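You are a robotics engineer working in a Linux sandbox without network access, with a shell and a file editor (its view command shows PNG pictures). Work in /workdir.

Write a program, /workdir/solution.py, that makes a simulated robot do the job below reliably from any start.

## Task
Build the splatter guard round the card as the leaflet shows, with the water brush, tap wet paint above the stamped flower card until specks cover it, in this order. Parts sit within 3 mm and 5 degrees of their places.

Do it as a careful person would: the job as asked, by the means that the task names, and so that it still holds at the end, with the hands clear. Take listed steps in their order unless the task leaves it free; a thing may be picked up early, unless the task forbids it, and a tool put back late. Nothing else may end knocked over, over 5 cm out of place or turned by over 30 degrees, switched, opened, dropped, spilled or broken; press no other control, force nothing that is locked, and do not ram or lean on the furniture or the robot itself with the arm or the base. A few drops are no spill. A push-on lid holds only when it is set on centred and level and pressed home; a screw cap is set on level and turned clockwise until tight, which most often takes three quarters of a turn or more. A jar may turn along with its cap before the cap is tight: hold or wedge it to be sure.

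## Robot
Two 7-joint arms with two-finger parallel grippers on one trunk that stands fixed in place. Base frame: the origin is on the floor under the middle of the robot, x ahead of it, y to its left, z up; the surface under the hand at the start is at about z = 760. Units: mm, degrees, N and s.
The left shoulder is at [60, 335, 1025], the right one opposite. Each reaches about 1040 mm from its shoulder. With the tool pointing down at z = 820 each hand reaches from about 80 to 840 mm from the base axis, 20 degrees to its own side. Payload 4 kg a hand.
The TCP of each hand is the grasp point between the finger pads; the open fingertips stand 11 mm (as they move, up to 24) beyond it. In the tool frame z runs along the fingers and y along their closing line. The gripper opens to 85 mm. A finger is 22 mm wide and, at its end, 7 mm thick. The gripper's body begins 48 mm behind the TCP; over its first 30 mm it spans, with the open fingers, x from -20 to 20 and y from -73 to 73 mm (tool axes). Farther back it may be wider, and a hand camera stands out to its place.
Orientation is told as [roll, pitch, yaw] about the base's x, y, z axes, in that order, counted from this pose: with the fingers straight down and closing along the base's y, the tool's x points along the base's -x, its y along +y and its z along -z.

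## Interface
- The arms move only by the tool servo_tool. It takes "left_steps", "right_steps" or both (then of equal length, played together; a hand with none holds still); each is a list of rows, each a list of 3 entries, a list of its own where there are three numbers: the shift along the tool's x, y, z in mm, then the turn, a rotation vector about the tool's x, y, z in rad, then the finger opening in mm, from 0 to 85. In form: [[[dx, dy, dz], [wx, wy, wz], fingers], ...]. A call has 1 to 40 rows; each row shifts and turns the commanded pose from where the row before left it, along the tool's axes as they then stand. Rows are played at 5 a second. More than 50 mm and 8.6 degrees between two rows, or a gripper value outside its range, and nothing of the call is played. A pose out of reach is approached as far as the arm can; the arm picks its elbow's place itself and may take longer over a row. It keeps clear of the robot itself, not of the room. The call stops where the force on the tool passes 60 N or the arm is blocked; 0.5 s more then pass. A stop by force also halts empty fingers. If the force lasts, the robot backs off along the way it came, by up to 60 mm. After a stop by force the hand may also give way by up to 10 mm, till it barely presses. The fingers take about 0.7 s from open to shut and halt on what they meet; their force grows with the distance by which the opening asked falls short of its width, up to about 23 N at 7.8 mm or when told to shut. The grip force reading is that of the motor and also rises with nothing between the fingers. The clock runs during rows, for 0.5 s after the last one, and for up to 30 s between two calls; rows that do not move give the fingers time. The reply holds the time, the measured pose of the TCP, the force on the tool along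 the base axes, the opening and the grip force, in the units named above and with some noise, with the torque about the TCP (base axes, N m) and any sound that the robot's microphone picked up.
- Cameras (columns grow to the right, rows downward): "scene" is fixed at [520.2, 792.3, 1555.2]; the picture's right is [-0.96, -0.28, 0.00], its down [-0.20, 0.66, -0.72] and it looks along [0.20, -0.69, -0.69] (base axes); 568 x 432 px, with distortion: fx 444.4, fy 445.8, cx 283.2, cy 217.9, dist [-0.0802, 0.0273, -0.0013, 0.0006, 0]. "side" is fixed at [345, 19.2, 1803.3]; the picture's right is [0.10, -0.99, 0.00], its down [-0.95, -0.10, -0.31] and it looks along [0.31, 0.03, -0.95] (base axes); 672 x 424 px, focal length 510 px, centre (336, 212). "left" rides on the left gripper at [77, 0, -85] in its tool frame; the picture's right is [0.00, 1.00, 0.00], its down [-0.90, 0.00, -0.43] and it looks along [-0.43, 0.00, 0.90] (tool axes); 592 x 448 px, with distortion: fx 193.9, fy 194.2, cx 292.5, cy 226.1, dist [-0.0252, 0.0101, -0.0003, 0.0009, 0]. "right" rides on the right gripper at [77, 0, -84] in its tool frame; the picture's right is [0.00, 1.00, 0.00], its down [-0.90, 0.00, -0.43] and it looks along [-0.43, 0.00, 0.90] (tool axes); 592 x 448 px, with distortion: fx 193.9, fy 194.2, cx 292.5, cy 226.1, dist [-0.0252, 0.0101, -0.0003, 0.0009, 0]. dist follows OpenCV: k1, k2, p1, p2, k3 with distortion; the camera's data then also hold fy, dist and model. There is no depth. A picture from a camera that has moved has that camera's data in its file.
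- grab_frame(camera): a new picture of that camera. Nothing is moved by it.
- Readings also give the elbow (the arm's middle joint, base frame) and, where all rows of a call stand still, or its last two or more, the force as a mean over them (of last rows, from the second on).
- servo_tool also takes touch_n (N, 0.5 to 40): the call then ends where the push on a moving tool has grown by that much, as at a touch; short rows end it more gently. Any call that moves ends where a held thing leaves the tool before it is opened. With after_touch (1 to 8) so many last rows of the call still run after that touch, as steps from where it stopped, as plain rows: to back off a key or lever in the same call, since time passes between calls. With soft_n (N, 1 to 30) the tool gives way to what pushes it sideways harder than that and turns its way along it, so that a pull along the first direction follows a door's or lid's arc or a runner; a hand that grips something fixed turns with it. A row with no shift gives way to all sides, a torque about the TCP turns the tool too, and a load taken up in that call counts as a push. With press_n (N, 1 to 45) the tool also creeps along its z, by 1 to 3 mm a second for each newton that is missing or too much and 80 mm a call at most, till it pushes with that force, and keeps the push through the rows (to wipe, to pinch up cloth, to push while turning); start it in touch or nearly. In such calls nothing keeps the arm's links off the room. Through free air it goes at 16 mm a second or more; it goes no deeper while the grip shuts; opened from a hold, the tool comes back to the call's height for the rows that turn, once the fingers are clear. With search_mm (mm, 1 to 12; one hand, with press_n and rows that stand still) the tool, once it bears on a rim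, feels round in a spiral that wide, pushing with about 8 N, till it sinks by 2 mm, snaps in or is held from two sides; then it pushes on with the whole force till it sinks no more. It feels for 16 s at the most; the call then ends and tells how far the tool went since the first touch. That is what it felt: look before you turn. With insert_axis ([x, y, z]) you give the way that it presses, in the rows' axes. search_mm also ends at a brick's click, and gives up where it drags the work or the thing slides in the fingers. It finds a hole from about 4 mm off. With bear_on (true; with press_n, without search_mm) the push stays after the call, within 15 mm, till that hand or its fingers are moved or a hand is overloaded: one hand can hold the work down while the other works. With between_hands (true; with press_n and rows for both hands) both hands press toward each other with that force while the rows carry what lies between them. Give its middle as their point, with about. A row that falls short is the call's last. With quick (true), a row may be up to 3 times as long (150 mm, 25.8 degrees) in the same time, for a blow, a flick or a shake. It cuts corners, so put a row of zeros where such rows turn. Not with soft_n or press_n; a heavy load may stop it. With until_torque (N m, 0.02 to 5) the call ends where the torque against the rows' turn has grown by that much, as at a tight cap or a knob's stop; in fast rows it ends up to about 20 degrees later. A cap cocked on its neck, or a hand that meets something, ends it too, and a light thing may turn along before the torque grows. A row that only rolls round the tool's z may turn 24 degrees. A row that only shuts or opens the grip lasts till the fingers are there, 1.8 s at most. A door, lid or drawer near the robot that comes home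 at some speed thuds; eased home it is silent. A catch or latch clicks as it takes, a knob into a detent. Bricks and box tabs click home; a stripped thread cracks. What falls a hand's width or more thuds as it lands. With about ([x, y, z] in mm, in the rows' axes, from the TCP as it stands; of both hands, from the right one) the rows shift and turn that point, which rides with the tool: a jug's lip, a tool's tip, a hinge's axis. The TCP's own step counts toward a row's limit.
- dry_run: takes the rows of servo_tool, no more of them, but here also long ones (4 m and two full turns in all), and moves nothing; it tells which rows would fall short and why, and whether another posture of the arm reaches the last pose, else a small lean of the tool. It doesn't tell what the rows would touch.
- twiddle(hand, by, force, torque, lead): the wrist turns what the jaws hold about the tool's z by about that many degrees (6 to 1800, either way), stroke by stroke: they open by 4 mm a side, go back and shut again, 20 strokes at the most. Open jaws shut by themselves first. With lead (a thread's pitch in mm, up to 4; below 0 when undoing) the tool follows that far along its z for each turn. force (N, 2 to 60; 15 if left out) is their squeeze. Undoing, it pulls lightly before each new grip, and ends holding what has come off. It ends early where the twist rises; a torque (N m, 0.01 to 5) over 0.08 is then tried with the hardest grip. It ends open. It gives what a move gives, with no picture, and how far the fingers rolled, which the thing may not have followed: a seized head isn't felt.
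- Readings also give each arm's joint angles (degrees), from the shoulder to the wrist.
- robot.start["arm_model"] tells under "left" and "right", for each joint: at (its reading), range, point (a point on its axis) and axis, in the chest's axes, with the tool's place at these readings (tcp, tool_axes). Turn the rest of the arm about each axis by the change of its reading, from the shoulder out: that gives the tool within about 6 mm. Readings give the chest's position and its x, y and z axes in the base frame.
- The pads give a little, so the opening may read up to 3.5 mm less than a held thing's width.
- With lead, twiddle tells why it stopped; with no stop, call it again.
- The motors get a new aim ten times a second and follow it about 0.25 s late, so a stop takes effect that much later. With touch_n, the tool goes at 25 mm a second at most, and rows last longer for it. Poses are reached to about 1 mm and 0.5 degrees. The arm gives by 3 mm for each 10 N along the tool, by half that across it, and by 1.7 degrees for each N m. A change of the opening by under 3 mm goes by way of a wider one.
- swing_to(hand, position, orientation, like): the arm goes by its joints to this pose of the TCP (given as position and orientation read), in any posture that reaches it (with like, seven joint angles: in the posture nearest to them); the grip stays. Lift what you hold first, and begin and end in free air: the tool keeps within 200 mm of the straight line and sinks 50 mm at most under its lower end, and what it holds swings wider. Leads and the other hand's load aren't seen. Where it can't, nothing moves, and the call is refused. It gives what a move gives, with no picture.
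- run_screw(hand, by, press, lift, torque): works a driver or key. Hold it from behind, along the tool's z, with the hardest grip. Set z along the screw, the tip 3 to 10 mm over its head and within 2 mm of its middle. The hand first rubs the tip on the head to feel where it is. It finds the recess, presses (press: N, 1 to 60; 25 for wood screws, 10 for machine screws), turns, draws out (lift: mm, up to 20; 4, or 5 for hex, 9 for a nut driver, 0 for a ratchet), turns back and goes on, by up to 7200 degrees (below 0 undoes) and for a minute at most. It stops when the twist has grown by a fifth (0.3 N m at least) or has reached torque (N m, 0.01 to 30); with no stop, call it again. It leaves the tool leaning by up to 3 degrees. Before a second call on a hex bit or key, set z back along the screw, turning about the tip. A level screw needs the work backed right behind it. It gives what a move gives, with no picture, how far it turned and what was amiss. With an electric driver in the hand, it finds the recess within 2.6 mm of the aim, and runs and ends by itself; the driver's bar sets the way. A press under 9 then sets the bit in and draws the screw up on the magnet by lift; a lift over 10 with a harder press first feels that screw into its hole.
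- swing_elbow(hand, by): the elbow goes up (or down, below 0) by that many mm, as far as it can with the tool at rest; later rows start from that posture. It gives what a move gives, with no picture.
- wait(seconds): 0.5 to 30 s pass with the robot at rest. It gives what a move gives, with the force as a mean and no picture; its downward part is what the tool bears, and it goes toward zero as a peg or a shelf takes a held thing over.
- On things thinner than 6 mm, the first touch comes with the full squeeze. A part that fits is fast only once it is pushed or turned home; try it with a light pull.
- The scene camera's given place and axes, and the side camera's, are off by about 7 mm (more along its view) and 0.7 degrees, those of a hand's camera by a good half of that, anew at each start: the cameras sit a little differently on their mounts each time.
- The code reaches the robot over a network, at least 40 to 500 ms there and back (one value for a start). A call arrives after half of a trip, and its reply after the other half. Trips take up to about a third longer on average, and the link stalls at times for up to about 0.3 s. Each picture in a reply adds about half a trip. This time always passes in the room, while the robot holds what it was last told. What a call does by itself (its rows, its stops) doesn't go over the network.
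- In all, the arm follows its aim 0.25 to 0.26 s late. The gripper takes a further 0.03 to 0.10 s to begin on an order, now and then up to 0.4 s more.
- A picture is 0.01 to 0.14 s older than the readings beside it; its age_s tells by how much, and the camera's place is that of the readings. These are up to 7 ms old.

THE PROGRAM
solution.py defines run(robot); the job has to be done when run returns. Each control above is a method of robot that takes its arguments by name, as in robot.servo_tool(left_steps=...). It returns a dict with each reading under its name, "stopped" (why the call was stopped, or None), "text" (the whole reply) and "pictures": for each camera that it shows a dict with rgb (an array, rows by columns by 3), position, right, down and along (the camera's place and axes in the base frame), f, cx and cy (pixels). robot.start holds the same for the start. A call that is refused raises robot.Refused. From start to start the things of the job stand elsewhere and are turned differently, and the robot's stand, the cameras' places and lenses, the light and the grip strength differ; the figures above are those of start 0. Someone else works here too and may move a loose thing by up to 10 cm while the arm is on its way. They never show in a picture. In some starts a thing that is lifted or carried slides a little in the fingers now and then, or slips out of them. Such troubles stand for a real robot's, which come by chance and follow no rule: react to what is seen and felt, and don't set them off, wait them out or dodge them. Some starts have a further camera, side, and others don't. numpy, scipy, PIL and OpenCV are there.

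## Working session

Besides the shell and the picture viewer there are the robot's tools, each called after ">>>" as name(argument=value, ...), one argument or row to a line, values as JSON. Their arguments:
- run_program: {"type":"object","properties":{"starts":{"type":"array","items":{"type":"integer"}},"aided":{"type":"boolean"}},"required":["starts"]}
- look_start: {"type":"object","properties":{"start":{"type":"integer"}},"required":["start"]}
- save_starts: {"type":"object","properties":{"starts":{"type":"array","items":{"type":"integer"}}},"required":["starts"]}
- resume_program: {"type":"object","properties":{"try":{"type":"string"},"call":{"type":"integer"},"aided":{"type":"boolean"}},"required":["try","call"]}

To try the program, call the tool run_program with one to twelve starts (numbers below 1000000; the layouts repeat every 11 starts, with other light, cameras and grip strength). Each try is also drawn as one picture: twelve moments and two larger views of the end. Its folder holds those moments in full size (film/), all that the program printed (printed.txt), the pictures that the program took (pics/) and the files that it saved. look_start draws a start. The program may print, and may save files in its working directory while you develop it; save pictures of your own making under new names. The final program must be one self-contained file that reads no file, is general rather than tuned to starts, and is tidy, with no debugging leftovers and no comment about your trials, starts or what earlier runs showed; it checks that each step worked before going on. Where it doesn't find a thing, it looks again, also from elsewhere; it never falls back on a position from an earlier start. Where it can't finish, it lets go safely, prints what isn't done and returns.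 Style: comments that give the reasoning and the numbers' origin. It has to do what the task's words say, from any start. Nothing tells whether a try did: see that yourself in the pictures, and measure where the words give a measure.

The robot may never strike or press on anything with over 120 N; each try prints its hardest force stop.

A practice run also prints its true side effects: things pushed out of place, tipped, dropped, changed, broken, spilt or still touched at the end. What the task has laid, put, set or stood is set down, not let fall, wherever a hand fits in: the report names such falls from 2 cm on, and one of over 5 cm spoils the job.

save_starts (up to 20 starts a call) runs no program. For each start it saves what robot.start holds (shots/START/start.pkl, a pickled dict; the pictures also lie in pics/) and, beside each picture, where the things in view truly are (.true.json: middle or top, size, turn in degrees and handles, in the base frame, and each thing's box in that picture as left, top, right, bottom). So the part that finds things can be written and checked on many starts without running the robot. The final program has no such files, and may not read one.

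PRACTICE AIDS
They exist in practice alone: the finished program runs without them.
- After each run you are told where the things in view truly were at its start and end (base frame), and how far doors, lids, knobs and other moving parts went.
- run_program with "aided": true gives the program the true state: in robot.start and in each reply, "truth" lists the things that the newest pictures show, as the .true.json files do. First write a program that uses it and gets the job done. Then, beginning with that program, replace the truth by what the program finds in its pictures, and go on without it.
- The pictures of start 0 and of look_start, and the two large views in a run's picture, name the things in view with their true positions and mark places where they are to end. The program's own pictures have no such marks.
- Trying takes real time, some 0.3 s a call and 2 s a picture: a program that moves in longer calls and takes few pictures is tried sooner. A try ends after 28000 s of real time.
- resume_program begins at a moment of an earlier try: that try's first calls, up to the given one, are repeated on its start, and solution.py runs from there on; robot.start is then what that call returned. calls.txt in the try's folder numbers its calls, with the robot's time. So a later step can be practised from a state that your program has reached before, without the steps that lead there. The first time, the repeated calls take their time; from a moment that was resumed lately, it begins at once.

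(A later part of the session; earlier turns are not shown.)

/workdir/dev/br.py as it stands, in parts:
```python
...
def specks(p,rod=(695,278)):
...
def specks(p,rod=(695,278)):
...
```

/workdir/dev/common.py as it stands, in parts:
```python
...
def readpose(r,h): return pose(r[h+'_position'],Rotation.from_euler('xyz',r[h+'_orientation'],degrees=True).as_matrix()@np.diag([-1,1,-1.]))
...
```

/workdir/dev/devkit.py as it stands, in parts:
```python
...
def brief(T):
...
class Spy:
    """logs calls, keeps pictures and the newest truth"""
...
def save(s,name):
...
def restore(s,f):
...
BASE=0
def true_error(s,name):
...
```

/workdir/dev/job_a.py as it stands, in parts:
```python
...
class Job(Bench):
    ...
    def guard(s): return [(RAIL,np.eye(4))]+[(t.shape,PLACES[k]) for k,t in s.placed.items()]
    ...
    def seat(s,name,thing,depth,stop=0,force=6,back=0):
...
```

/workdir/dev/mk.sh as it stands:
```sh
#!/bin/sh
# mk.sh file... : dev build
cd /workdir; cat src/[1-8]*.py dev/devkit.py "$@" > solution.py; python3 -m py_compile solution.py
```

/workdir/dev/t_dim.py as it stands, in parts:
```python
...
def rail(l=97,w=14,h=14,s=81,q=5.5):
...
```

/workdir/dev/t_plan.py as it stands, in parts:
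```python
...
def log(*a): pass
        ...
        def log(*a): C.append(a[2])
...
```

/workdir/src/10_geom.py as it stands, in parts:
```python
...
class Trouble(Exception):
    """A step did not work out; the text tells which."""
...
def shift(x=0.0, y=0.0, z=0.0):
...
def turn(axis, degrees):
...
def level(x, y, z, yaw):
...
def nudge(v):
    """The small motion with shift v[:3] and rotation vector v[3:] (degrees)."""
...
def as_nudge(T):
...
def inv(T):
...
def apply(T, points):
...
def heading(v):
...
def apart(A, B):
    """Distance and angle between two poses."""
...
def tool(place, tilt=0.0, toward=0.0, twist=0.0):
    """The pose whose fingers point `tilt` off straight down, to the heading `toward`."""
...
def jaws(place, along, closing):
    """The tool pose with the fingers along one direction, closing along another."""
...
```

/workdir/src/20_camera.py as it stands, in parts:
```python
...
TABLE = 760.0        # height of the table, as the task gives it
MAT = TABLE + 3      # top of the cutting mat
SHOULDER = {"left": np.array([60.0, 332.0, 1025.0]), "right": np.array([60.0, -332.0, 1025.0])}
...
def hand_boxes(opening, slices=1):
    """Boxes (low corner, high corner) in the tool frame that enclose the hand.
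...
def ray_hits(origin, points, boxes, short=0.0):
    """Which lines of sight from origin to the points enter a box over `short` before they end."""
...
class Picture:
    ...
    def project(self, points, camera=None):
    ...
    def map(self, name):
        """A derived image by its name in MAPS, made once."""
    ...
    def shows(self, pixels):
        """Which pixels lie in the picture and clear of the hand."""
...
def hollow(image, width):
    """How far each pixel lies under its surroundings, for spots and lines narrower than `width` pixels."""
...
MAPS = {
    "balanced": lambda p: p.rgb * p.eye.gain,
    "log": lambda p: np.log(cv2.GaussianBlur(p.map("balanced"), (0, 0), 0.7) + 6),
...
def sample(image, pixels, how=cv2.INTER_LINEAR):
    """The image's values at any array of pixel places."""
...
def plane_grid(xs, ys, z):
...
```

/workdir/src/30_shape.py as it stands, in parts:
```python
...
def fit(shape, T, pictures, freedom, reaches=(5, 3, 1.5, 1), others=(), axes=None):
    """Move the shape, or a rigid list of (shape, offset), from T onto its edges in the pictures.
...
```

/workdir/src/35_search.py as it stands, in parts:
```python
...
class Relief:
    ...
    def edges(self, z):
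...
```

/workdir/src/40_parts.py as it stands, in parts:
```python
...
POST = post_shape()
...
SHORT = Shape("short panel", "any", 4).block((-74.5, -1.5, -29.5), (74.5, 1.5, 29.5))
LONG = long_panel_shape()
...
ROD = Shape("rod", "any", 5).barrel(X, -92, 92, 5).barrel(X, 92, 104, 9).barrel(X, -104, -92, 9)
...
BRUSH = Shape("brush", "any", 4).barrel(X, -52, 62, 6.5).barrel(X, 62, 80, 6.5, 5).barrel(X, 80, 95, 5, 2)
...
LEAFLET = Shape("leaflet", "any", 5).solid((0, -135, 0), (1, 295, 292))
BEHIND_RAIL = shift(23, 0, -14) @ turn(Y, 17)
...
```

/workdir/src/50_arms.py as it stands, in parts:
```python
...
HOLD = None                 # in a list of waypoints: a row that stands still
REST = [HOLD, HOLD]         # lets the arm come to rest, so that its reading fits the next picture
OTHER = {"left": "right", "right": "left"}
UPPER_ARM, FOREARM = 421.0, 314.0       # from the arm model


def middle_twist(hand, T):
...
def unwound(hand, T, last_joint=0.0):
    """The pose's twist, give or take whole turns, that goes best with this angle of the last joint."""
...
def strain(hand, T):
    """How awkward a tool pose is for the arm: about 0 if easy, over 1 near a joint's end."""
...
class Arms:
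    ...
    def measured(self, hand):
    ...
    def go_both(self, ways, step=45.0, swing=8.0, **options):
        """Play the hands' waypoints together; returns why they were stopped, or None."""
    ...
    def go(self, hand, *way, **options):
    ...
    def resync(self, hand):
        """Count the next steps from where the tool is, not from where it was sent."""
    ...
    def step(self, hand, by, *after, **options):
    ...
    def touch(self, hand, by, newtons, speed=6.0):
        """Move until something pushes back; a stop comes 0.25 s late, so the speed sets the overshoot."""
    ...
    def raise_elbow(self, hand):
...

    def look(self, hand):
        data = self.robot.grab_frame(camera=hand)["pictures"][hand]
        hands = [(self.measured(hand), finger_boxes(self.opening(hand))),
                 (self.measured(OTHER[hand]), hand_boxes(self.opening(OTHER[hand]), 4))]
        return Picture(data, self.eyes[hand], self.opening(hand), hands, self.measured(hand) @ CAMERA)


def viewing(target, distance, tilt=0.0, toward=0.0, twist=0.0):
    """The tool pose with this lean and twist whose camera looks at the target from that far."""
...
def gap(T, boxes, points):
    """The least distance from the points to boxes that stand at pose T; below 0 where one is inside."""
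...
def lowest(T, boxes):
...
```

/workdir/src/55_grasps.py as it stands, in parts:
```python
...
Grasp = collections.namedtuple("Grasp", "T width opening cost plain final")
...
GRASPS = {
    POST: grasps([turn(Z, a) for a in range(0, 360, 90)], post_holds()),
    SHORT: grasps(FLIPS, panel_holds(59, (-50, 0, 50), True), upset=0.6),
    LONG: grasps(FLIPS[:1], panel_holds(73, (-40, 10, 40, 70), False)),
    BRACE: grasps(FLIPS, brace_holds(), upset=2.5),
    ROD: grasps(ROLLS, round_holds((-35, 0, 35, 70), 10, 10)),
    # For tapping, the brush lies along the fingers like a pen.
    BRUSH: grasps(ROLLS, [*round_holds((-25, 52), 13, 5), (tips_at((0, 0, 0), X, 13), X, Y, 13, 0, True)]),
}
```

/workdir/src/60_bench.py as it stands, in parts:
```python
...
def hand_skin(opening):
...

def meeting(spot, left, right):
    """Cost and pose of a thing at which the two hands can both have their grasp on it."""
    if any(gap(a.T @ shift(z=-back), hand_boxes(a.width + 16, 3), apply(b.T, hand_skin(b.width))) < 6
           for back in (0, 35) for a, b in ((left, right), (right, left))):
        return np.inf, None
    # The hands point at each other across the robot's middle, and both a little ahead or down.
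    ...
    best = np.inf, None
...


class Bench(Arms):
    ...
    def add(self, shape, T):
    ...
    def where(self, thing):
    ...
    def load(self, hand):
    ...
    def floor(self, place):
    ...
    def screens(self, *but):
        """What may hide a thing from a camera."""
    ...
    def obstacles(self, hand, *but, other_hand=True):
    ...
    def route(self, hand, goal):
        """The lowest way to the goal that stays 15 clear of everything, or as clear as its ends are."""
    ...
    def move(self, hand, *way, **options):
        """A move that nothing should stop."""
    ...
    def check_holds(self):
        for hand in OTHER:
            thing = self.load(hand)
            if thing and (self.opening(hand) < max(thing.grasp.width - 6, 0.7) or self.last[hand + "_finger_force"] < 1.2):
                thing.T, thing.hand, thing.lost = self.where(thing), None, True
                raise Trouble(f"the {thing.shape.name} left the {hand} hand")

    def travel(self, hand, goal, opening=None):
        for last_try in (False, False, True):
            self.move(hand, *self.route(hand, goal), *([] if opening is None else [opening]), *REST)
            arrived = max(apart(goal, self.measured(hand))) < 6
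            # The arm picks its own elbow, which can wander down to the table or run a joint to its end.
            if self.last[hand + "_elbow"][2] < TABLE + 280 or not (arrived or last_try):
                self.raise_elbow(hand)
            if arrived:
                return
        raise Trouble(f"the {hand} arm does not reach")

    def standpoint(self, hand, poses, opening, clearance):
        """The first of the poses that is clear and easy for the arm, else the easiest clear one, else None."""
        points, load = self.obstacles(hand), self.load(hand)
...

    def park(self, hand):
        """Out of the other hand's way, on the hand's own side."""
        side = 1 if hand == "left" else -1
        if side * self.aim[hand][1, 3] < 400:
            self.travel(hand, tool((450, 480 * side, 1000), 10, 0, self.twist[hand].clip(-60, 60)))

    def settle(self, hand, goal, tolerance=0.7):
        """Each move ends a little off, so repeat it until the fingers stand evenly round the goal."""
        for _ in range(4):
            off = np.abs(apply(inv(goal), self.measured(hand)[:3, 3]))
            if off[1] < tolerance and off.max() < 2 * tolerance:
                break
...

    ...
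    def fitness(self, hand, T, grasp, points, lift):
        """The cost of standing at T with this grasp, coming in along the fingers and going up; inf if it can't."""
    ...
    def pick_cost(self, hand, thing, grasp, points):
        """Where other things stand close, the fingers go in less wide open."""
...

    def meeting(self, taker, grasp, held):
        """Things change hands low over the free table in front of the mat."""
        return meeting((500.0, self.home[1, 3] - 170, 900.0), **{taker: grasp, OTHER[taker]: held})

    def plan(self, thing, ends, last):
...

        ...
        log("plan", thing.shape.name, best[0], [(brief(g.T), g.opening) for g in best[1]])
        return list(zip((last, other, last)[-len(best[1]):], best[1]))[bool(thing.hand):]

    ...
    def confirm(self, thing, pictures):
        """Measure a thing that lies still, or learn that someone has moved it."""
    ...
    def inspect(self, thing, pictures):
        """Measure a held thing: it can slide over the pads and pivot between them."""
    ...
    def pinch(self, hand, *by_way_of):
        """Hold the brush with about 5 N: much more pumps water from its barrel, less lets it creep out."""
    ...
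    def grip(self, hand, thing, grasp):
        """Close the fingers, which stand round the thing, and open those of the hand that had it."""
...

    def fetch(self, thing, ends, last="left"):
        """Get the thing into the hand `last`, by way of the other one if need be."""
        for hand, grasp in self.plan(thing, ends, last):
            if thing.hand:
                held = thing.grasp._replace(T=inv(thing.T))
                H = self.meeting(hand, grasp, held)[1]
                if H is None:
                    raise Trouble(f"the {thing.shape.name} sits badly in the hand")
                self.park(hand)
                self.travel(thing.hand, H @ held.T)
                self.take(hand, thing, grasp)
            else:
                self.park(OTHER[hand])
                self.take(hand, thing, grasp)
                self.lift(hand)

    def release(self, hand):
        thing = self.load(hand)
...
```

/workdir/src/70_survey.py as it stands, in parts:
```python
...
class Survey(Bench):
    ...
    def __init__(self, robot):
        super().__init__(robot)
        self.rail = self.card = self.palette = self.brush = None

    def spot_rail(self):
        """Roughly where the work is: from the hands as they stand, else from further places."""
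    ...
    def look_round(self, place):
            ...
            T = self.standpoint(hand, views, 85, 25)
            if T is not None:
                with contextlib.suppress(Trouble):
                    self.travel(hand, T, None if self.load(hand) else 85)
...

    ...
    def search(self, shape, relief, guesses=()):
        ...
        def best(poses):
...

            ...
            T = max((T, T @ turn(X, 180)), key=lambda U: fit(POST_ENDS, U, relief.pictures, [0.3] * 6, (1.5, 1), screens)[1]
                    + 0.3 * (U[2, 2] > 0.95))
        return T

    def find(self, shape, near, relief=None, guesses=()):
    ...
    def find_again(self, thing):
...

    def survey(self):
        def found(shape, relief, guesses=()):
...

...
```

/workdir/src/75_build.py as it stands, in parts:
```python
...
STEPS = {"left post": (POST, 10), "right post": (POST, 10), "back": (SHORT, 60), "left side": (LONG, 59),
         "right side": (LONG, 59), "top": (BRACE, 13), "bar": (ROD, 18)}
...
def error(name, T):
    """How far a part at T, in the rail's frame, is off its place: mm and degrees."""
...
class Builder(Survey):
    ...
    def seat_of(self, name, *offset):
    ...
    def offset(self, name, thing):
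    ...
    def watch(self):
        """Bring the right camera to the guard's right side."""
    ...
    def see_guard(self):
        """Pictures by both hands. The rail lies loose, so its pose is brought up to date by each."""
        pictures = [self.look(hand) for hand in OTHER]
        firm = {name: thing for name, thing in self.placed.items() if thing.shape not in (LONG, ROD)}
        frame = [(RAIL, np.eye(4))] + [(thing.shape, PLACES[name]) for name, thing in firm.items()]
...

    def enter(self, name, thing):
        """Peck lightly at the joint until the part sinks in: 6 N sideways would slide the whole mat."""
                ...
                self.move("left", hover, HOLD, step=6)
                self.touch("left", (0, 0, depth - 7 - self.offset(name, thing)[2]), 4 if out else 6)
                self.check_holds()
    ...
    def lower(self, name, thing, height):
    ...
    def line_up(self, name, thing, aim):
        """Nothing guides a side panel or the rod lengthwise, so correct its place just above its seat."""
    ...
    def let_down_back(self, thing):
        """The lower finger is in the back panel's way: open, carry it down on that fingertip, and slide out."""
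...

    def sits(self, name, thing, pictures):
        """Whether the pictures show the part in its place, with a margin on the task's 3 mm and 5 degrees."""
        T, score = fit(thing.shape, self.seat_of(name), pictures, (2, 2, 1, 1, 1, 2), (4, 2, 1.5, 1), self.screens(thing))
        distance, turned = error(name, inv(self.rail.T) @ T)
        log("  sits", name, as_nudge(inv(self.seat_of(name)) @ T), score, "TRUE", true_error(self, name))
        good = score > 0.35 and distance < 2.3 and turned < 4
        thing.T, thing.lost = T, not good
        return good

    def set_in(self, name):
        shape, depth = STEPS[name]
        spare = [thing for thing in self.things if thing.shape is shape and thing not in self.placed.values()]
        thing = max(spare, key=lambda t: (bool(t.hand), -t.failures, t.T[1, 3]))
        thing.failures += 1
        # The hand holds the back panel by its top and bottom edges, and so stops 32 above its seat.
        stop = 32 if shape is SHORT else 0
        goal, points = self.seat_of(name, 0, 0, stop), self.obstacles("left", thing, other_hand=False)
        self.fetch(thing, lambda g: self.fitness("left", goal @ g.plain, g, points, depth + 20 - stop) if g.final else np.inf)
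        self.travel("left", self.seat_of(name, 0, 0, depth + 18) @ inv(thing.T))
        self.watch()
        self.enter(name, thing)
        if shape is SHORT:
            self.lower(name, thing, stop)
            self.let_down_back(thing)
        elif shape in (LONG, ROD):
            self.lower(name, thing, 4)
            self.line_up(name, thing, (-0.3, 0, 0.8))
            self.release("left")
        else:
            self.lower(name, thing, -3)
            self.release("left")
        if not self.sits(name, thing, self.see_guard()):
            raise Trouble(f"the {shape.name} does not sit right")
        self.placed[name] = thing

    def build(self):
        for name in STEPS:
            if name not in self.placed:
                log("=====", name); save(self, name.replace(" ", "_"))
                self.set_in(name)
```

```bash
cd /workdir; python3 - <<'E'
import re
p='src/60_bench.py'; s=open(p).read()
def rep(a,b):
    global s
    assert s.count(a)==1,(a,s.count(a)); s=s.replace(a,b)
rep('def meeting(spot, left, right):','def meeting(spot, clearance, left, right):')
rep('apply(b.T, hand_skin(b.width))) < 6\n','apply(b.T, hand_skin(b.width))) < clearance\n')
rep('def meeting(self, taker, grasp, held):','def meeting(self, taker, grasp, held, clearance=6):')
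rep('- 170, 900.0), **{','- 170, 900.0), clearance, **{')
rep('''        return list(zip((last, other, last)[-len(best[1]):], best[1]))[bool(thing.hand):]''',
'''        chain = [g._replace(plain=g.T) for g in best[1][:-1]] + best[1][-1:]      # only the last grasp renames
        return list(zip((last, other, last)[-len(chain):], chain))[bool(thing.hand):]''')
rep(s[s.index('    def travel(self'):s.index('    def standpoint(')],'''    def travel(self, hand, goal, opening=None):
        """The arm picks its own elbow, which can wander down to the table or run a joint to its end."""
        for remedy in (None, self.raise_elbow, self.park):
            if remedy:
                remedy(hand)
            self.move(hand, *self.route(hand, goal), *([] if opening is None else [opening]), *REST)
            if max(apart(goal, self.measured(hand))) < 6:
                if self.last[hand + "_elbow"][2] < TABLE + 280:
                    self.raise_elbow(hand)
                return
        raise Trouble(f"the {hand} arm does not reach")

''')
rep(s[s.index('    def park(self'):s.index('    def settle(')],'''    def park(self, hand):
        """To free air on the hand's own side, where the arm can swing back to its usual posture."""
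        spot = tool((450, 480 * np.sign(SHOULDER[hand][1]), 1000), 10, 0, np.clip(self.twist[hand], -60, 60))
        self.move(hand, *self.route(hand, spot), HOLD)
        self.untangle(hand)

    def make_way(self, hand):
        if self.aim[hand][1, 3] * np.sign(SHOULDER[hand][1]) < 400:
            self.park(hand)

''')
rep('''        for hand, grasp in self.plan(thing, ends, last):
            if thing.hand:''','''        for hand in OTHER:
            if self.last[hand + "_joint angles"][5] < -25:      # a wrist bent upward may come down the wrong way round
                self.park(hand)
        for hand, grasp in self.plan(thing, ends, last):
            if thing.hand:''')
rep('self.meeting(hand, grasp, held)[1]','self.meeting(hand, grasp, held, 2)[1]')
rep('''                self.park(hand)
                self.travel(thing.hand''','''                self.make_way(hand)
                self.travel(thing.hand''')
rep('''                self.park(OTHER[hand])
                self.take''','''                self.make_way(OTHER[hand])
                self.take''')
s+='''
    def set_down(self, hand, T):
        """Lower the load from above the pose T until the table takes it, and let go."""
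        thing = self.load(hand)
        self.travel(hand, shift(z=25) @ T @ inv(thing.T))
        with contextlib.suppress(Trouble):
            self.inspect(thing, [self.look(hand)])
        self.move(hand, shift(z=10) @ T @ inv(thing.T), HOLD, step=8)
        self.touch(hand, (0, 0, -12), 2.5)
        self.check_holds()
        self.release(hand)

    # ------------------------------------------------------------ after a mishap

    def back_off(self):
        """Get both hands into free air: an empty one back along its fingers, then a full one straight up."""
        for hand in sorted(OTHER, key=lambda hand: bool(self.load(hand))):
            self.resync(hand)
            with contextlib.suppress(Trouble):
                if self.room(self.aim[hand], self.opening(hand), self.obstacles(hand), self.load(hand)) > 25:
                    continue
                if self.load(hand):
                    self.lift(hand)
                else:
                    opening = min(max(self.order[hand], self.opening(hand) + 6), 85)
                    self.move(hand, opening, HOLD, self.aim[hand] @ shift(z=-55), step=12)

    def put_aside(self, hand):
        """Set the load down as it hangs, on a free spot near the robot, to be found and taken anew."""
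        thing, points = self.load(hand), self.obstacles(hand, other_hand=False)
        self.make_way(OTHER[hand])
        poses = []
        for x, y, tilt, twist in itertools.product((430, 380, 500), range(-300, 301, 100), (0, 30, 60), (0, 90, -90)):
            T = tool((x, y, 0), tilt, twist, twist)
            T[2, 3] = self.floor(T[:3, 3]) - min(lowest(T @ thing.T, thing.shape.boxes), lowest(T, hand_boxes(0)) - 4)
            room = min(gap(T, hand_boxes(85), points), gap(T @ thing.T, thing.shape.boxes, points))
            poses.append((40 - room + 20 * strain(hand, T) + 0.5 * (T @ thing.T)[2, 3], T @ thing.T))
        self.set_down(hand, min(poses, key=first)[1])
        thing.lost = True
'''
open(p,'w').write(s)

p='src/50_arms.py'; s=open(p).read()
rep('''UPPER_ARM, FOREARM = 421.0, 314.0       # from the arm model
''','''UPPER_ARM, FOREARM = 421.0, 314.0       # from the arm model
USUAL_POSTURE = [-25, 11, 0, 103, 0, 56, 0]     # elbow up, wrist bent down, the rolling joints mid-range
''')
rep('''    def look(self, hand):''','''    def untangle(self, hand):
        if np.abs(np.subtract(self.last[hand + "_joint angles"], USUAL_POSTURE))[:6].max() > 45:
            with contextlib.suppress(self.robot.Refused):
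                self.last = self.robot.swing_to(hand=hand, position=list(self.last[hand + "_position"]),
                                                orientation=list(self.last[hand + "_orientation"]), like=USUAL_POSTURE)
                self.resync(hand)

    def look(self, hand):''')
open(p,'w').write(s)

p='src/70_survey.py'; s=open(p).read()
rep('self.park(OTHER[hand])','self.make_way(OTHER[hand])')
rep('''        self.rail = self.card = self.palette = self.brush = None
''','''        self.rail = self.card = self.palette = self.brush = None
        self.mishaps = 0
''')
rep('''    def survey(self):''','''    def persist(self, step, *args):
        """Do a step; after a mishap, get clear, find what was lost and do it again."""
        for tries in itertools.count():
            try:
                for hand in OTHER:
                    if tries and tries % 2 == 0 and self.load(hand):
                        self.put_aside(hand)
                for thing in self.things:
                    self.find_again(thing)
                return step(*args)
            except (Trouble, self.robot.Refused) as trouble:
                print(f"Mishap: {trouble}.")
                log("MISHAP", trouble)
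                self.mishaps += 1
                self.back_off()
                if tries == 5 or self.mishaps > 20:
                    raise

    def survey(self):''')
open(p,'w').write(s)

p='src/75_build.py'; s=open(p).read()
rep(s[s.index('    def sits(self'):],'''    def sits(self, name, thing, pictures):
        """Whether the pictures show the part in its place, with a margin on the task's 3 mm and 5 degrees."""
        T, score = fit(thing.shape, self.seat_of(name), pictures, (2, 2, 1, 1, 1, 2), (4, 2, 1.5, 1), self.screens(thing))
        log("  sits", name, as_nudge(inv(self.seat_of(name)) @ T), score, "TRUE", true_error(self, name))
        thing.T, thing.lost = T, score < 0.35
        self.find_again(thing)
        distance, turned = error(name, inv(self.rail.T) @ thing.T)
        return distance < 2.2 and turned < 4

    def spare(self, name):
        """The part for a place: the one in hand or already there, else the nearest that gave least trouble."""
        free = [thing for thing in self.things if thing.shape is STEPS[name][0] and thing not in self.placed.values()]
        return max(free, key=lambda t: (bool(t.hand), np.linalg.norm(self.offset(name, t)) < 40, -t.failures, t.T[1, 3]))

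    def set_in(self, name):
        (shape, depth), thing = STEPS[name], self.spare(name)
        thing.failures += 1
        # The hand holds the back panel by its top and bottom edges, and so stops 32 above its seat.
        stop = 32 if shape is SHORT else 0
        goal, points = self.seat_of(name, 0, 0, stop), self.obstacles("left", thing, other_hand=False)
        # A side panel or the rod that has only slid a little is not taken out of its joint.
        in_joint = shape in (LONG, ROD) and not thing.hand and max(error(name, inv(self.rail.T) @ thing.T)) < 6
        self.fetch(thing, lambda g: self.fitness("left", goal @ g.plain, g, points, depth + 20 - stop) if g.final else np.inf,
                   lift=not in_joint)
        if self.offset(name, thing)[2] > 6 or not in_joint:
            self.travel("left", self.seat_of(name, 0, 0, depth + 18) @ inv(thing.T))
            self.watch()
            self.enter(name, thing)
            self.lower(name, thing, {SHORT: stop, LONG: 4, ROD: 4}.get(shape, -3))
        if shape in (LONG, ROD):
            self.line_up(name, thing, (-0.3, 0, 0.8))
        if shape is SHORT:
            self.let_down_back(thing)
        else:
            self.release("left")
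        if not self.sits(name, thing, self.see_guard()):
            raise Trouble(f"the {shape.name} does not sit right")
        self.placed[name] = thing

    def check_guard(self):
        """Look the whole guard over; parts that have been pushed out of place count as not set in."""
        views = [viewing(apply(self.rail.T, (-85, 0, 30)), far, tilt, 0, 0) for far in (260, 290) for tilt in (40, 55)]
        self.watch()
        self.travel("left", min(views, key=lambda T: max(strain("left", T), 0.6)), 85)
        pictures = self.see_guard()
        self.placed = {name: thing for name, thing in self.placed.items() if self.sits(name, thing, pictures)}

    def build(self):
        for _ in range(3):
            for name in STEPS:
                if name not in self.placed:
                    log("=====", name); save(self, name.replace(" ", "_"))
                    self.persist(self.set_in, name)
            self.persist(self.check_guard)
            if len(self.placed) == len(STEPS):
                return
        raise Trouble("the guard's parts do not stay in their places")
''')
rep('''        if T is not None:
            self.travel("right", T, 85)''','''        if T is not None and max(apart(T, self.aim["right"])) > 10:
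            self.travel("right", T, 85)''')
rep('''        """Pictures by both hands. The rail lies loose, so its pose is brought up to date by each."""
''','''        """Pictures by both hands. The rail lies loose, so its pose is brought up to date by each."""
        self.watch()
''')
rep('''            self.watch()
            self.enter(''','''            self.enter(''')
rep('4 if out else 6)','6 if thing.shape in (POST, SHORT) else 4)')
open(p,'w').write(s)

p='src/60_bench.py'; s=open(p).read()
rep('def fetch(self, thing, ends, last="left"):','def fetch(self, thing, ends, last="left", lift=True):')
rep('''                self.lift(hand)

    def release''','''                if lift or hand != last:
                    self.lift(hand)

    def release''')
open(p,'w').write(s)
E
cat > src/80_paint.py <<'E'


# ---------------------------------------------------------------- spattering the card

PEN = next(g for g in GRASPS[BRUSH] if g.final and g.T[2, 0] > 0)       # with the camera on top
TIP = 107.0         # the tuft's end in the brush's frame
# The arms follow rows at 5 a second by about half, so rows of 82 mm each way
# just carry the brush's head from one open finger to the other.
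STROKE = 41 * np.array([0.5, -1, 1, -1, 1, -1, 1, -1, 1, -0.4, 0, 0, 0])
# The card is judged in 6 by 3 cells, each 34 by 26.
CELLS = plane_grid(34 * np.arange(-2.5, 3), 26 * np.arange(-1, 2), 0)[..., :2]
ENOUGH, ENOUGH_EACH = 200, 5


def fork(x):
    """The right hand round the brush's head, one finger above it and one below."""
    T = jaws((x, 0, 0), Y, -Z) @ shift(z=4)
    return Grasp(T, 13, 85, 0, T, False)


def spray(aim):
    """The specks to expect in each cell from one round of taps: down-strokes land short, up-strokes far."""
    spread = np.array([24, 18])
    return sum(6 * np.exp(-0.5 * (((CELLS - aim - (x, 0)) / spread) ** 2).sum(-1)) for x in (-20, 70))


class Painter(Builder):
    """The left hand holds the brush like a pen and taps its head between the open fingers of the right."""

    def __init__(self, robot):
        super().__init__(robot)
        self.specks = np.zeros(CELLS.shape[:2])
        self.loads = 0
        self.dip_depth = 0.0

    def card_frame(self):
        return level(*self.card.T[:2, 3], MAT + 0.4, heading(self.rail.T[:3, 0]))

    def load_brush(self):
        """Squeeze the barrel over an empty well until the tuft is wet, then rub the tuft in the paint."""
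        def dab(x, y, height):
            tip = apply(self.palette.T, (x, y, 0))
            return shift(*tip[:2], MAT + height) @ turn(Y, 50) @ shift(-TIP) @ inv(self.brush.T)

        self.travel("left", dab(-11, -18, 60))
        picture = self.look("left")
        self.confirm(self.palette, [picture])
        self.move("left", dab(-11, -18, 27), HOLD, 0, *REST, *REST)
        self.pinch("left")
        # The paint's top is about 6 above the mat.
        rub = [dab(-11 + x, 27, 5 - self.dip_depth) for x in (-2.5, 2.5) * 6]
        self.move("left", dab(-11, 27, 27), HOLD, *rub, dab(-11, 27, 50), step=10)

    def hands_at(self, B, at=67, stroke=0.0):
        return {"left": B @ shift(z=stroke) @ inv(self.brush.T), "right": B @ shift(z=-stroke) @ fork(at).T}

    def tapping_pose(self, aim):
        """The brush with its tip over the aim, as low as the guard lets the hands swing.

        Its heading suits both wrists; pitch and roll lean the stroke 20 degrees
        toward the back panel, so that paint flung upward stays within the guard.
        """
        points = self.obstacles("left", other_hand=False)
        for height in range(130, 230, 5):
            B = self.card_frame() @ level(*aim, height, -55) @ turn(Y, 11) @ turn(X, -16) @ shift(-TIP)
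            ends = [self.hands_at(B, stroke=s) for s in (STROKE.min(), STROKE.max())]
            if all(self.room(T["left"], 13, points, self.brush) > 5 and self.room(T["right"], 85, points) > 5 for T in ends):
                break
        log("  tap pose", aim, height)
        return B

    def into_fork(self, B):
        goals = self.hands_at(B)
        self.travel("right", goals["right"] @ shift(z=-90), 85)
        self.travel("left", goals["left"])
        self.move("right", goals["right"], *REST)

    def move_both(self, poses, **options):
        stopped = self.go_both({hand: [T[hand] for T in poses] + REST for hand in OTHER}, **options)
        self.check_holds()
        if stopped:
            raise Trouble(f"the hands were stopped: {stopped}")

    def carry_to(self, B, at=67):
        """Both hands together, in equal short steps so that the head stays between the fingers."""
        now = self.where(self.brush)
        n = int(apart(now, B)[0] // 25) + 1
        self.move_both([self.hands_at(shift(*(1 - k / n) * (now - B)[:3, 3]) @ B, at) for k in range(1, n + 1)])

    def reseat(self):
        """The knocks work the brush down out of the pads: the right hand holds it while the left grips anew."""
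        self.inspect(self.brush, [self.look(hand) for hand in OTHER])
        along, _, across = (inv(self.brush.T) - PEN.T)[:3, 3]
        log("  crept", along, across, "TRUE", true_brush(self))
        if abs(along) < 6 and -6 < across < 3.5:
            return
        self.carry_to(self.tapping_pose((-40, -115)), 58)       # beside the card, as gripping may press out a drop
        self.grip("right", self.brush, fork(58))
        self.move("left", self.where(self.brush) @ shift(z=-3) @ PEN.T, *REST, step=5)
        self.grip("left", self.brush, PEN._replace(T=shift(z=-3) @ PEN.T, plain=shift(z=-3) @ PEN.T))
        self.move("right", 85, *REST)
        self.inspect(self.brush, [self.look(hand) for hand in OTHER])
        log("  reseated", (inv(self.brush.T) - PEN.T)[:3, 3], "TRUE", true_brush(self))

    def tap(self, aim):
        B = self.tapping_pose(aim)
        self.carry_to(B)
        self.move_both([self.hands_at(B, stroke=s) for s in STROKE], quick=True, step=149)

    def count_specks(self):
        """Specks in each cell, from a close look through the guard's open end; hidden parts count pro rata."""
        frame = self.card_frame()
        views = [frame @ tool((-95, 0, height), tilt, toward, toward)
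                 for height in (40, 60, 90) for tilt, toward in ((25, 0), (30, 25), (40, 25), (40, 45))]
        T = self.standpoint("right", views, 0, 8)
        if T is None:
            raise Trouble("there is no view of the card")
        self.travel("right", T)
        picture = self.look("right")
        grid = apply(frame, plane_grid(np.arange(-102, 102, 0.5), np.arange(-39, 39, 0.5), 0))
        at = picture.project(grid)
        plan = np.log(np.maximum(sample(picture.map("balanced"), at, cv2.INTER_CUBIC), 1) + 6)
        red, green, _ = cv2.split(cv2.GaussianBlur(plan, (0, 0), 0.8))
        # Pink wider than 4 mm is the flower or a blot. A speck is a small spot that lacks green but not red.
        pink = (red - green > np.median(red - green) + 0.1).astype(np.uint8)
        hidden = (cv2.morphologyEx(pink, cv2.MORPH_OPEN, np.ones((9, 9), np.uint8)) > 0) | ~picture.shows(at)
        for U, boxes in self.screens():
            hidden |= ray_hits(apply(inv(U), picture.place), apply(inv(U), grid.reshape(-1, 3)), boxes).reshape(hidden.shape)
        free = ~ndimage.maximum_filter(hidden, 13)
        depth = hollow(green, 13) - 0.8 * hollow(red, 13)
        peaks = free & (depth > 0.035) & (depth == ndimage.maximum_filter(depth, 5))
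        counts, shares = (image.reshape(6, 68, 3, 52).sum((1, 3)) for image in (peaks, free / (68 * 52)))
        log_specks(self, picture, frame, grid[peaks], counts, shares)
        return np.where(shares > 0.3, counts / np.maximum(shares, 0.6), np.maximum(counts, min(counts.mean(), ENOUGH_EACH)))

    def covered(self):
        return self.specks.sum() >= ENOUGH and self.specks.min() >= ENOUGH_EACH

    def spatter(self):
        """One load of paint lasts two rounds of taps; each is aimed where the card has fewest specks."""
        self.fetch(self.brush, lambda g: 0 if g.final and g.plain[2, 0] > 0 else np.inf)
        aims = list(itertools.product(range(-80, 41, 10), range(-24, 25, 8)))
        while not self.covered() and self.loads < 7:
            log("===== load", self.loads); save(self, "load")
            self.load_brush()
            self.loads += 1
            expected = self.specks
            for first_round in (True, False):
                aim = max(aims, key=lambda aim: np.log(expected + spray(aim) + 1).sum())
                expected = expected + spray(aim)
                if first_round:
                    self.into_fork(self.tapping_pose(aim))
                self.tap(aim)
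                self.reseat()
            self.move("right", self.aim["right"] @ shift(z=-90), 0)
            self.travel("left", shift(y=170) @ self.aim["left"])
            before, self.specks = self.specks.sum(), self.count_specks()
            if self.specks.sum() < before + 10:     # the tuft took up no paint
                self.dip_depth = min(self.dip_depth + 1.5, 4.5)

    def put_back(self, place):
        points = self.obstacles("right", self.brush, other_hand=False)
        self.fetch(self.brush, lambda g: np.inf if g.final else self.fitness("right", place @ g.plain, g, points, 40), "right")
        self.set_down("right", place)
        self.confirm(self.brush, [self.look("right")])

    def paint(self):
        place = level(*self.brush.T[:3, 3], heading(self.brush.T[:3, 0]))
        self.persist(self.spatter)
        log("===== put back"); save(self, "put")
        self.persist(self.put_back, place)
        if not self.covered():
            raise Trouble("some of the card has few specks")
E
cat >> dev/devkit.py <<'E'
def true_brush(s):
    g=lambda n:[np.array(x['centre']) for x in s.robot.truth or [] if x['name']==n]
    b,f=g('water brush'),g('water brush tuft') or g('water brush head')
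    if not(b and f): return ''
    L=inv(s.where(s.brush)); return apply(L,b[0]),apply(L,f[0])
_OLD=np.zeros((0,3))
def log_specks(s,p,frame,pts,counts,shares):
    global _OLD
    now=apply(inv(frame),pts); new=[q for q in now if not len(_OLD) or np.linalg.norm(_OLD-q,axis=1).min()>1.5]; _OLD=np.vstack([_OLD,*new])
    G=apply(frame,plane_grid(np.arange(125,-125,-.4),np.arange(85,-85,-.4),0))
    cv2.imwrite(f'card{s.robot.n+BASE:03d}.png',np.clip(sample(p.map('balanced'),p.project(G),cv2.INTER_CUBIC),0,255).astype(np.uint8)[...,::-1])
    log('  specks',len(now),'new',len(new),'x',np.histogram(np.reshape(new,(-1,3))[:,0],12,(-102,102))[0],'y',np.histogram(np.reshape(new,(-1,3))[:,1],6,(-39,39))[0],'cells',counts.T.tolist(),'shares',(shares.T*9.9).astype(int).tolist())
E
cat > dev/main_b.py <<'E'
import traceback
def run(robot):
    j=Painter(Spy(robot))
    try:
        if robot.start['t']>1: restore(j,'/workdir/runs/053_start17/top_138.state')
        else: j.survey()
        j.build(); save(j,'built'); j.paint(); j.build()
    except Exception: log(traceback.format_exc())
E
dev/mk.sh dev/main_b.py; cat dev/t_plan.py
```

```text
exec(open('/workdir/dev/common.py').read())
sh={x.name:x for x in list(globals().values()) if isinstance(x,Shape)}
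_log=log
def log(*a): pass
for n in map(int,sys.argv[1:]):
    read=pickle.load(open(sorted(glob.glob(f'/workdir/runs/052_start{n}/p*.pkl'))[-1],'rb'))['read']
    s=Builder(Fake(read))
    for nm,T in pickle.load(open(f'/workdir/runs/052_start{n}/things.pkl','rb')): s.add(sh[nm],T)
    s.rail,s.card,s.palette,s.brush,s.board=s.things[:5]; s.home=s.rail.T; s.add(LEAFLET,s.home@BEHIND_RAIL); s.brush.T=s.home@level(-166,-163,-7.5,180); s.palette.T=s.home@level(-156,256,1,-55)
    out=[]
    for name,(shape,depth) in STEPS.items():
        thing=max([t for t in s.things if t.shape is shape and t not in s.placed.values()],key=lambda t:t.T[1,3]); stop=32*(shape is SHORT)
        goal,points=s.seat_of(name,0,0,stop),s.obstacles('left',thing,other_hand=False); t0=time.time(); C=[]
        def log(*a): C.append(a[2])
        try:
            ch=s.plan(thing,lambda g:s.fitness('left',goal@g.plain,g,points,depth+20-stop) if g.final else np.inf,'left')
            out.append(f"{shape.name[:3]} {C[0]:.1f} {''.join(h[0] for h,g in ch)} t{angle((thing.T@ch[0][1].T)[:3,2],-Z):.0f} w{ch[0][1].width}+{ch[0][1].opening-ch[0][1].width} e{angle((goal@ch[-1][1].plain)[:3,2],-Z):.0f} f{''.join(str(int((g.T@inv(g.plain))[2,2]<0)) for h,g in ch)} {time.time()-t0:.0f}s")
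        except Trouble as e: out.append(shape.name+' FAIL')
        thing.T=s.seat_of(name); s.placed[name]=thing
    print(n,' | '.join(out))
```

```bash
cd /workdir; cat > dev/t_dry.py <<'E'
exec(open('/workdir/dev/common.py').read())
import traceback
sh={x.name:x for x in list(globals().values()) if isinstance(x,Shape)}
OUT=[]
def log(*a):
    if a[0]=='plan': OUT.append(f'| {a[1][:5]} {a[2]:.1f}/{len(a[3])}')
    elif 'tight' in a[0]: OUT.append(f'TIGHT {a[1]} {a[2]:.0f} {[f.name for f in traceback.extract_stack()[-5:-2]]}')
    elif 'tap pose' in a[0]: OUT.append(f'{a[1]}h{a[2]}')
    elif 'MISHAP' in a[0]: OUT.append(f'MISHAP {a[1]} {[f.name for f in traceback.extract_tb(a[1].__traceback__)]}')
def save(*a): pass
true_error=true_brush=log_specks=save
class R:
    class Refused(Exception): pass
    def __init__(s,read,pic): s.start=s.read=dict(read,stopped=None,text=''); s.pic=pic; s.T={h:readpose(read,h) for h in OTHER}; s.t=0; s.pics=0; s.worst=0
    def servo_tool(s,**k):
        r=s.read=dict(s.read)
        for h in OTHER:
            for d,w,g in k.get(h+'_steps',[]):
                assert np.linalg.norm(d)<=50*(3 if k.get('quick') else 1) and np.degrees(np.linalg.norm(w))<=8.6*(3 if k.get('quick') else 1)
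                s.T[h]=s.T[h]@nudge(np.r_[d,np.degrees(w)]); r[h+'_gripper_width']=max(g,s.j.w[h])
            q=strain(h,s.T[h])
            if q>1.0 and h+'_steps' in k and q>s.worst: s.worst=q; OUT.append(f'strain {h} {q:.1f}')
            r[h+'_position']=s.T[h][:3,3]; r[h+'_orientation']=Rotation.from_matrix(s.T[h][:3,:3]@np.diag([-1,1,-1.])).as_euler('xyz',degrees=True); r[h+'_finger_force']=5.3
            r[h+'_joint angles']=USUAL_POSTURE
        s.t+=1+.2*max(len(k.get(h+'_steps',[])) for h in OTHER)
        return r
    def grab_frame(s,camera): s.pics+=1; return {'pictures':{camera:s.pic}}
class D(Painter):
    w={'left':0,'right':0}
    def inspect(s,*a): pass
    confirm=inspect
    def resync(s,h): s.aim[h]=s.measured(h); s.twist[h]=unwound(h,s.aim[h])
    def see_guard(s): s.watch(); return [s.look(h) for h in OTHER]
    def sits(s,name,t,p): t.T=s.seat_of(name); s.robot.worst=0; return True
    def grip(s,h,t,g): s.w[h]=g.width; super().grip(h,t,g); s.w[OTHER[h]]=0
    def count_specks(s): super().count_specks(); return s.specks+sum(spray(a) for a in s.aims[-2:])
    def tap(s,aim): s.aims=getattr(s,'aims',[])+[aim]; super().tap(aim); s.brush.T=shift(-3)@s.brush.T
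for n in map(int,sys.argv[1:]):
    d=pickle.load(open(sorted(glob.glob(f'/workdir/runs/052_start{n}/p*.pkl'))[-1],'rb'))
    r=R(d['read'],list(d['pictures'].values())[0]); s=r.j=D(r); OUT.clear(); t0=time.time()
    for nm,T in pickle.load(open(f'/workdir/runs/052_start{n}/things.pkl','rb')): s.add(sh[nm],T)
    s.rail,s.card,s.palette,s.brush,s.board=s.things[:5]; s.home=s.rail.T; s.add(LEAFLET,s.home@BEHIND_RAIL); s.brush.T=s.home@level(-166,-163,-7.5,180); s.palette.T=s.home@level(-156,256,1,-55)
    s.mishaps=19
    try: s.build(); s.paint(); s.build()
    except Exception: print(traceback.format_exc()[-700:])
    print(n,' '.join(OUT),f'== {r.t:.0f}s {r.pics} pics cpu {time.time()-t0:.0f}',flush=True)
E
python3 dev/t_dry.py 17 11
```

```text
Mishap: no hand can get at the brush.
Mishap: no hand can get at the brush.
ine 169, in paint
    self.persist(self.spatter)
    ~~~~~~~~~~~~^^^^^^^^^^^^^^
  File "/workdir/src/70_survey.py", line 133, in persist
    return step(*args)
  File "/workdir/src/80_paint.py", line 141, in spatter
    self.fetch(self.brush, lambda g: 0 if g.final and g.plain[2, 0] > 0 else np.inf)
    ~~~~~~~~~~^^^^^^^^^^^^^^^^^^^^^^^^^^^^^^^^^^^^^^^^^^^^^^^^^^^^^^^^^^^^^^^^^^^^^^
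  File "/workdir/src/60_bench.py", line 328, in fetch
    for hand, grasp in self.plan(thing, ends, last):
                       ~~~~~~~~~^^^^^^^^^^^^^^^^^^^
  File "/workdir/src/60_bench.py", line 221, in plan
    raise Trouble(f"no hand can get at the {thing.shape.name}")
Trouble: no hand can get at the brush

17 | post 1.2/1 | post 0.2/1 | short 2.3/2 | long  0.1/1 | long  0.1/1 | brace 5.2/2 | rod 0.8/1 MISHAP no hand can get at the brush ['persist', 'spatter', 'fetch', 'plan'] MISHAP no hand can get at the brush ['persist', 'spatter', 'fetch', 'plan'] == 293s 47 pics cpu 14
11 | post 0.1/1 | post 0.1/1 | short 2.3/2 | long  0.2/1 | long  0.2/1 | brace 7.6/3 | rod 0.7/1 | brush 2.8/2 (-20, 0)h155 (-20, 0)h155 (-50, 0)h130 (-40, -115)h165 (0, 0)h155 (0, 0)h155 (-50, 0)h130 (0, -8)h160 (0, -8)h160 (-10, 16)h160 (-50, -16)h130 (-50, -16)h130 (-50, 16)h130 | brush 2.8/2 == 583s 84 pics cpu 21
```

```bash
cd /workdir; cat > /tmp/d1.py <<'E'
import sys; sys.argv=['','17']
exec(open('/workdir/dev/t_dry.py').read())
t=s.brush; pts=s.obstacles('left',t,other_hand=False); print(brief(t.T), s.floor(t.T[:3,3]))
for g in GRASPS[BRUSH]:
    T=t.T@g.T
    if T[2,2]<-.99: print(brief(g.T), s.floor(apply(T,15*Z)), [lowest(T,hand_boxes(w)) for w in (13,29)], s.pick_cost('right',t,g,pts)[0])
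E
python3 /tmp/d1.py | tail -6
```

```text
17 | post 1.2/1 | post 0.2/1 | short 2.3/2 | long  0.1/1 | long  0.1/1 | brace 5.2/2 | rod 0.8/1 MISHAP no hand can get at the brush ['persist', 'spatter', 'fetch', 'plan'] MISHAP no hand can get at the brush ['persist', 'spatter', 'fetch', 'plan'] == 293s 47 pics cpu 14
[609.8  64.9 768. ] rpy[  -0.2    0.3 -179.8] 763.0
[-25.    0.   18.9] rpy[180.   0. 180.] 763.0 [763.0119499468731, 763.5154627790427] inf
[-25.    0.   18.9] rpy[180.   0.   0.] 763.0 [763.0119499468731, 763.5154627790427] inf
[52.   0.  18.9] rpy[180.   0. 180.] 763.0 [762.6645350357709, 763.1680478679405] inf
[52.   0.  18.9] rpy[180.   0.   0.] 763.0 [762.6645350357709, 763.1680478679405] inf
```

```bash
cd /workdir; python3 - <<'E'
def edit(p,*pairs):
    s=open(p).read()
    for a,b in zip(pairs[::2],pairs[1::2]):
        assert s.count(a)==1,(a,s.count(a)); s=s.replace(a,b)
    open(p,'w').write(s)
import inspect
open('dev/ed.py','w').write('''def edit(p,*pairs):
    s=open(p).read()
    for a,b in zip(pairs[::2],pairs[1::2]):
        if isinstance(a,tuple): i=s.index(a[0]); a=s[i:s.index(a[1],i+1)] if a[1] else s[i:]
        assert s.count(a)==1,(a,s.count(a)); s=s.replace(a,b)
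    open(p,'w').write(s)
''')
edit('src/70_survey.py','''+ 0.3 * (U[2, 2] > 0.95))
        return T''','''+ 0.3 * (U[2, 2] > 0.95))
        sunk = self.floor(T[:3, 3]) - apply(T, shape.edges[:, :3])[:, 2].min()
        return shift(z=np.clip(sunk, 0, 2)) @ T''')
edit('src/55_grasps.py','(-25, 52), 13, 5)','(-25, 52), 13, 4.5)')
edit('dev/t_dry.py','s.home=s.rail.T;','s.home=s.rail.T=level(*s.rail.T[:2,3],777,0);')
E
(python3 dev/t_dry.py 12 13 14 15 16 > /tmp/a.txt &  python3 dev/t_dry.py 17 18 19 20 21 > /tmp/b.txt; wait); cat /tmp/a.txt /tmp/b.txt | sed 's/([-0-9, ]*)h[0-9]* //g'
```

```text
12 | post 4.4/2 | post 0.0/1 | short 2.2/2 | long  0.1/1 | long  0.1/1 | brace 5.1/2 | rod 0.5/1 | brush 2.6/2 | brush 2.6/2 == 574s 84 pics cpu 17
13 | post 3.3/2 | post 1.8/1 | short 2.3/2 | long  0.2/1 | long  0.2/1 | brace 3.1/2 | rod 1.4/1 | brush 2.4/2 | brush 2.4/2 TIGHT right -1 ['put_back', 'set_down', 'travel'] == 584s 84 pics cpu 14
14 | post 2.9/2 | post 0.3/1 | short 2.3/2 | long  0.1/1 | long  0.2/1 | brace 5.1/2 | rod 1.0/1 | brush 2.4/2 strain left 1.1 strain left 1.1 | brush 2.4/2 == 568s 84 pics cpu 17
15 | post 0.1/1 | post 0.2/1 | short 2.3/2 | long  0.1/1 | long  0.2/1 | brace 5.4/2 | rod 0.9/1 | brush 2.6/2 | brush 2.6/2 TIGHT right -4 ['put_back', 'set_down', 'travel'] TIGHT right -1 ['check_guard', 'watch', 'travel'] == 558s 82 pics cpu 17
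16 | post 0.0/1 | post 2.9/2 | short 2.3/2 | long  0.1/1 | long  0.1/1 | brace 3.3/2 | rod 0.6/1 | brush 2.4/2 | brush 2.4/2 == 566s 84 pics cpu 17
17 | post 1.2/1 | post 0.2/1 | short 2.3/2 | long  0.1/1 | long  0.1/1 | brace 5.2/2 | rod 0.8/1 | brush 2.4/2 | brush 2.4/2 == 551s 82 pics cpu 18
18 | post 2.9/2 | post 0.1/1 | short 2.3/2 | long  0.2/1 | long  0.3/1 | brace 5.2/2 | rod 1.2/1 | brush 2.5/2 | brush 2.4/2 TIGHT right -1 ['put_back', 'set_down', 'travel'] == 574s 84 pics cpu 18
19 | post 0.2/1 | post 3.0/2 | short 2.2/2 | long  0.1/1 | long  0.1/1 | brace 3.1/2 | rod 0.5/1 | brush 2.6/2 | brush 2.6/2 == 574s 84 pics cpu 18
20 | post 2.9/2 | post 0.2/1 | short 2.3/2 | long  0.2/1 | long  0.2/1 | brace 5.1/2 | rod 1.2/1 | brush 2.4/2 strain left 1.0 strain left 1.1 | brush 2.4/2 == 567s 84 pics cpu 18
21 | post 0.3/1 | post 1.3/1 | short 2.3/2 | long  0.1/1 | long  0.1/1 | brace 3.1/2 | rod 0.6/1 | brush 2.4/2 | brush 2.4/2 == 557s 82 pics cpu 17
```

```bash
cd /workdir; dev/mk.sh dev/main_b.py
```

```text
(no output)
```

>>> resume_program(
  try="053_start17",
  call=138,
  aided=true,
)

```text
start 17: the program ran to its end; ended at 1024 s after 316 calls; force stops 0; side effects: none; picture: runs/054_start17/film.png
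truly, at the start (base frame, mm): grooved post middle [547.0, -291.0, 801.0], turned -94.0 degrees; long guard panel middle [588.0, -38.0, 805.0], turned -1.0 degrees; grooved post middle [567.0, -150.0, 810.0], turned -134.0 degrees; long guard panel middle [587.0, -76.0, 805.0], turned -1.0 degrees; short guard panel middle [582.0, -114.0, 798.0], turned -1.0 degrees; wooden guard brace middle [580.0, -203.0, 774.0], turned -1.0 degrees; wooden tapping rod middle [580.0, -239.0, 786.0], turned -91.0 degrees; water brush middle [610.0, 66.0, 770.0], turned 90.0 degrees; stamped flower card middle [643.0, 228.0, 763.0], its own corners [[535.0, 272.0, 763.0], [536.0, 183.0, 763.0], [752.0, 185.0, 763.0], [751.0, 273.0, 763.0]], 100% lying open; water brush head middle [540.0, 66.0, 770.0], turned 90.0 degrees; sponge middle [745.0, -375.0, 776.0]; small project board middle [582.0, -138.0, 773.0], turned -91.0 degrees; paper towel middle [775.0, -230.0, 760.0], its own corners [[721.0, -169.0, 760.0], [710.0, -279.0, 760.0], [829.0, -291.0, 760.0], [840.0, -182.0, 760.0]], 100% lying open; water jug middle [890.0, -360.0, 832.0], turned -30.0 degrees; cutting mat middle [701.0, 300.0, 761.0], turned -90.0 degrees
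truly, at the end (base frame, mm): grooved post middle [776.0, 149.0, 808.0], turned 1.0 degrees; long guard panel middle [663.0, 307.0, 799.0], turned 1.0 degrees; grooved post middle [774.0, 309.0, 808.0], turned -89.0 degrees; long guard panel middle [664.0, 147.0, 799.0], turned 1.0 degrees; short guard panel middle [775.0, 228.0, 806.0], turned 91.0 degrees; wooden guard brace middle [775.0, 228.0, 842.0], turned -89.0 degrees; wooden tapping rod middle [594.0, 227.0, 823.0], turned -180.0 degrees; water brush middle [486.0, 469.0, 772.0], turned 103.0 degrees; stamped flower card middle [643.0, 228.0, 763.0], its own corners [[535.0, 272.0, 763.0], [536.0, 183.0, 763.0], [752.0, 185.0, 763.0], [751.0, 273.0, 763.0]], 100% lying open; water brush head middle [556.0, 472.0, 779.0], turned 104.0 degrees; porcelain palette middle [620.0, 485.0, 771.0], turned -55.0 degrees; sponge middle [745.0, -375.0, 776.0]; small project board middle [582.0, -138.0, 773.0], turned -91.0 degrees
truly, parts that move: water brush tuft turns from 0 (shut) to 65 (open) degrees: 0 at the start, -0.1 to 0.1 on the way, -0.1 at the end
Mishap: the brush left the left hand.
Mishap: the brush is not to be found.
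Mishap: the brush is not to be found.
Mishap: the brush is not to be found.
Mishap: the brush is not to be found.
Mishap: the brush is not to be found.
```

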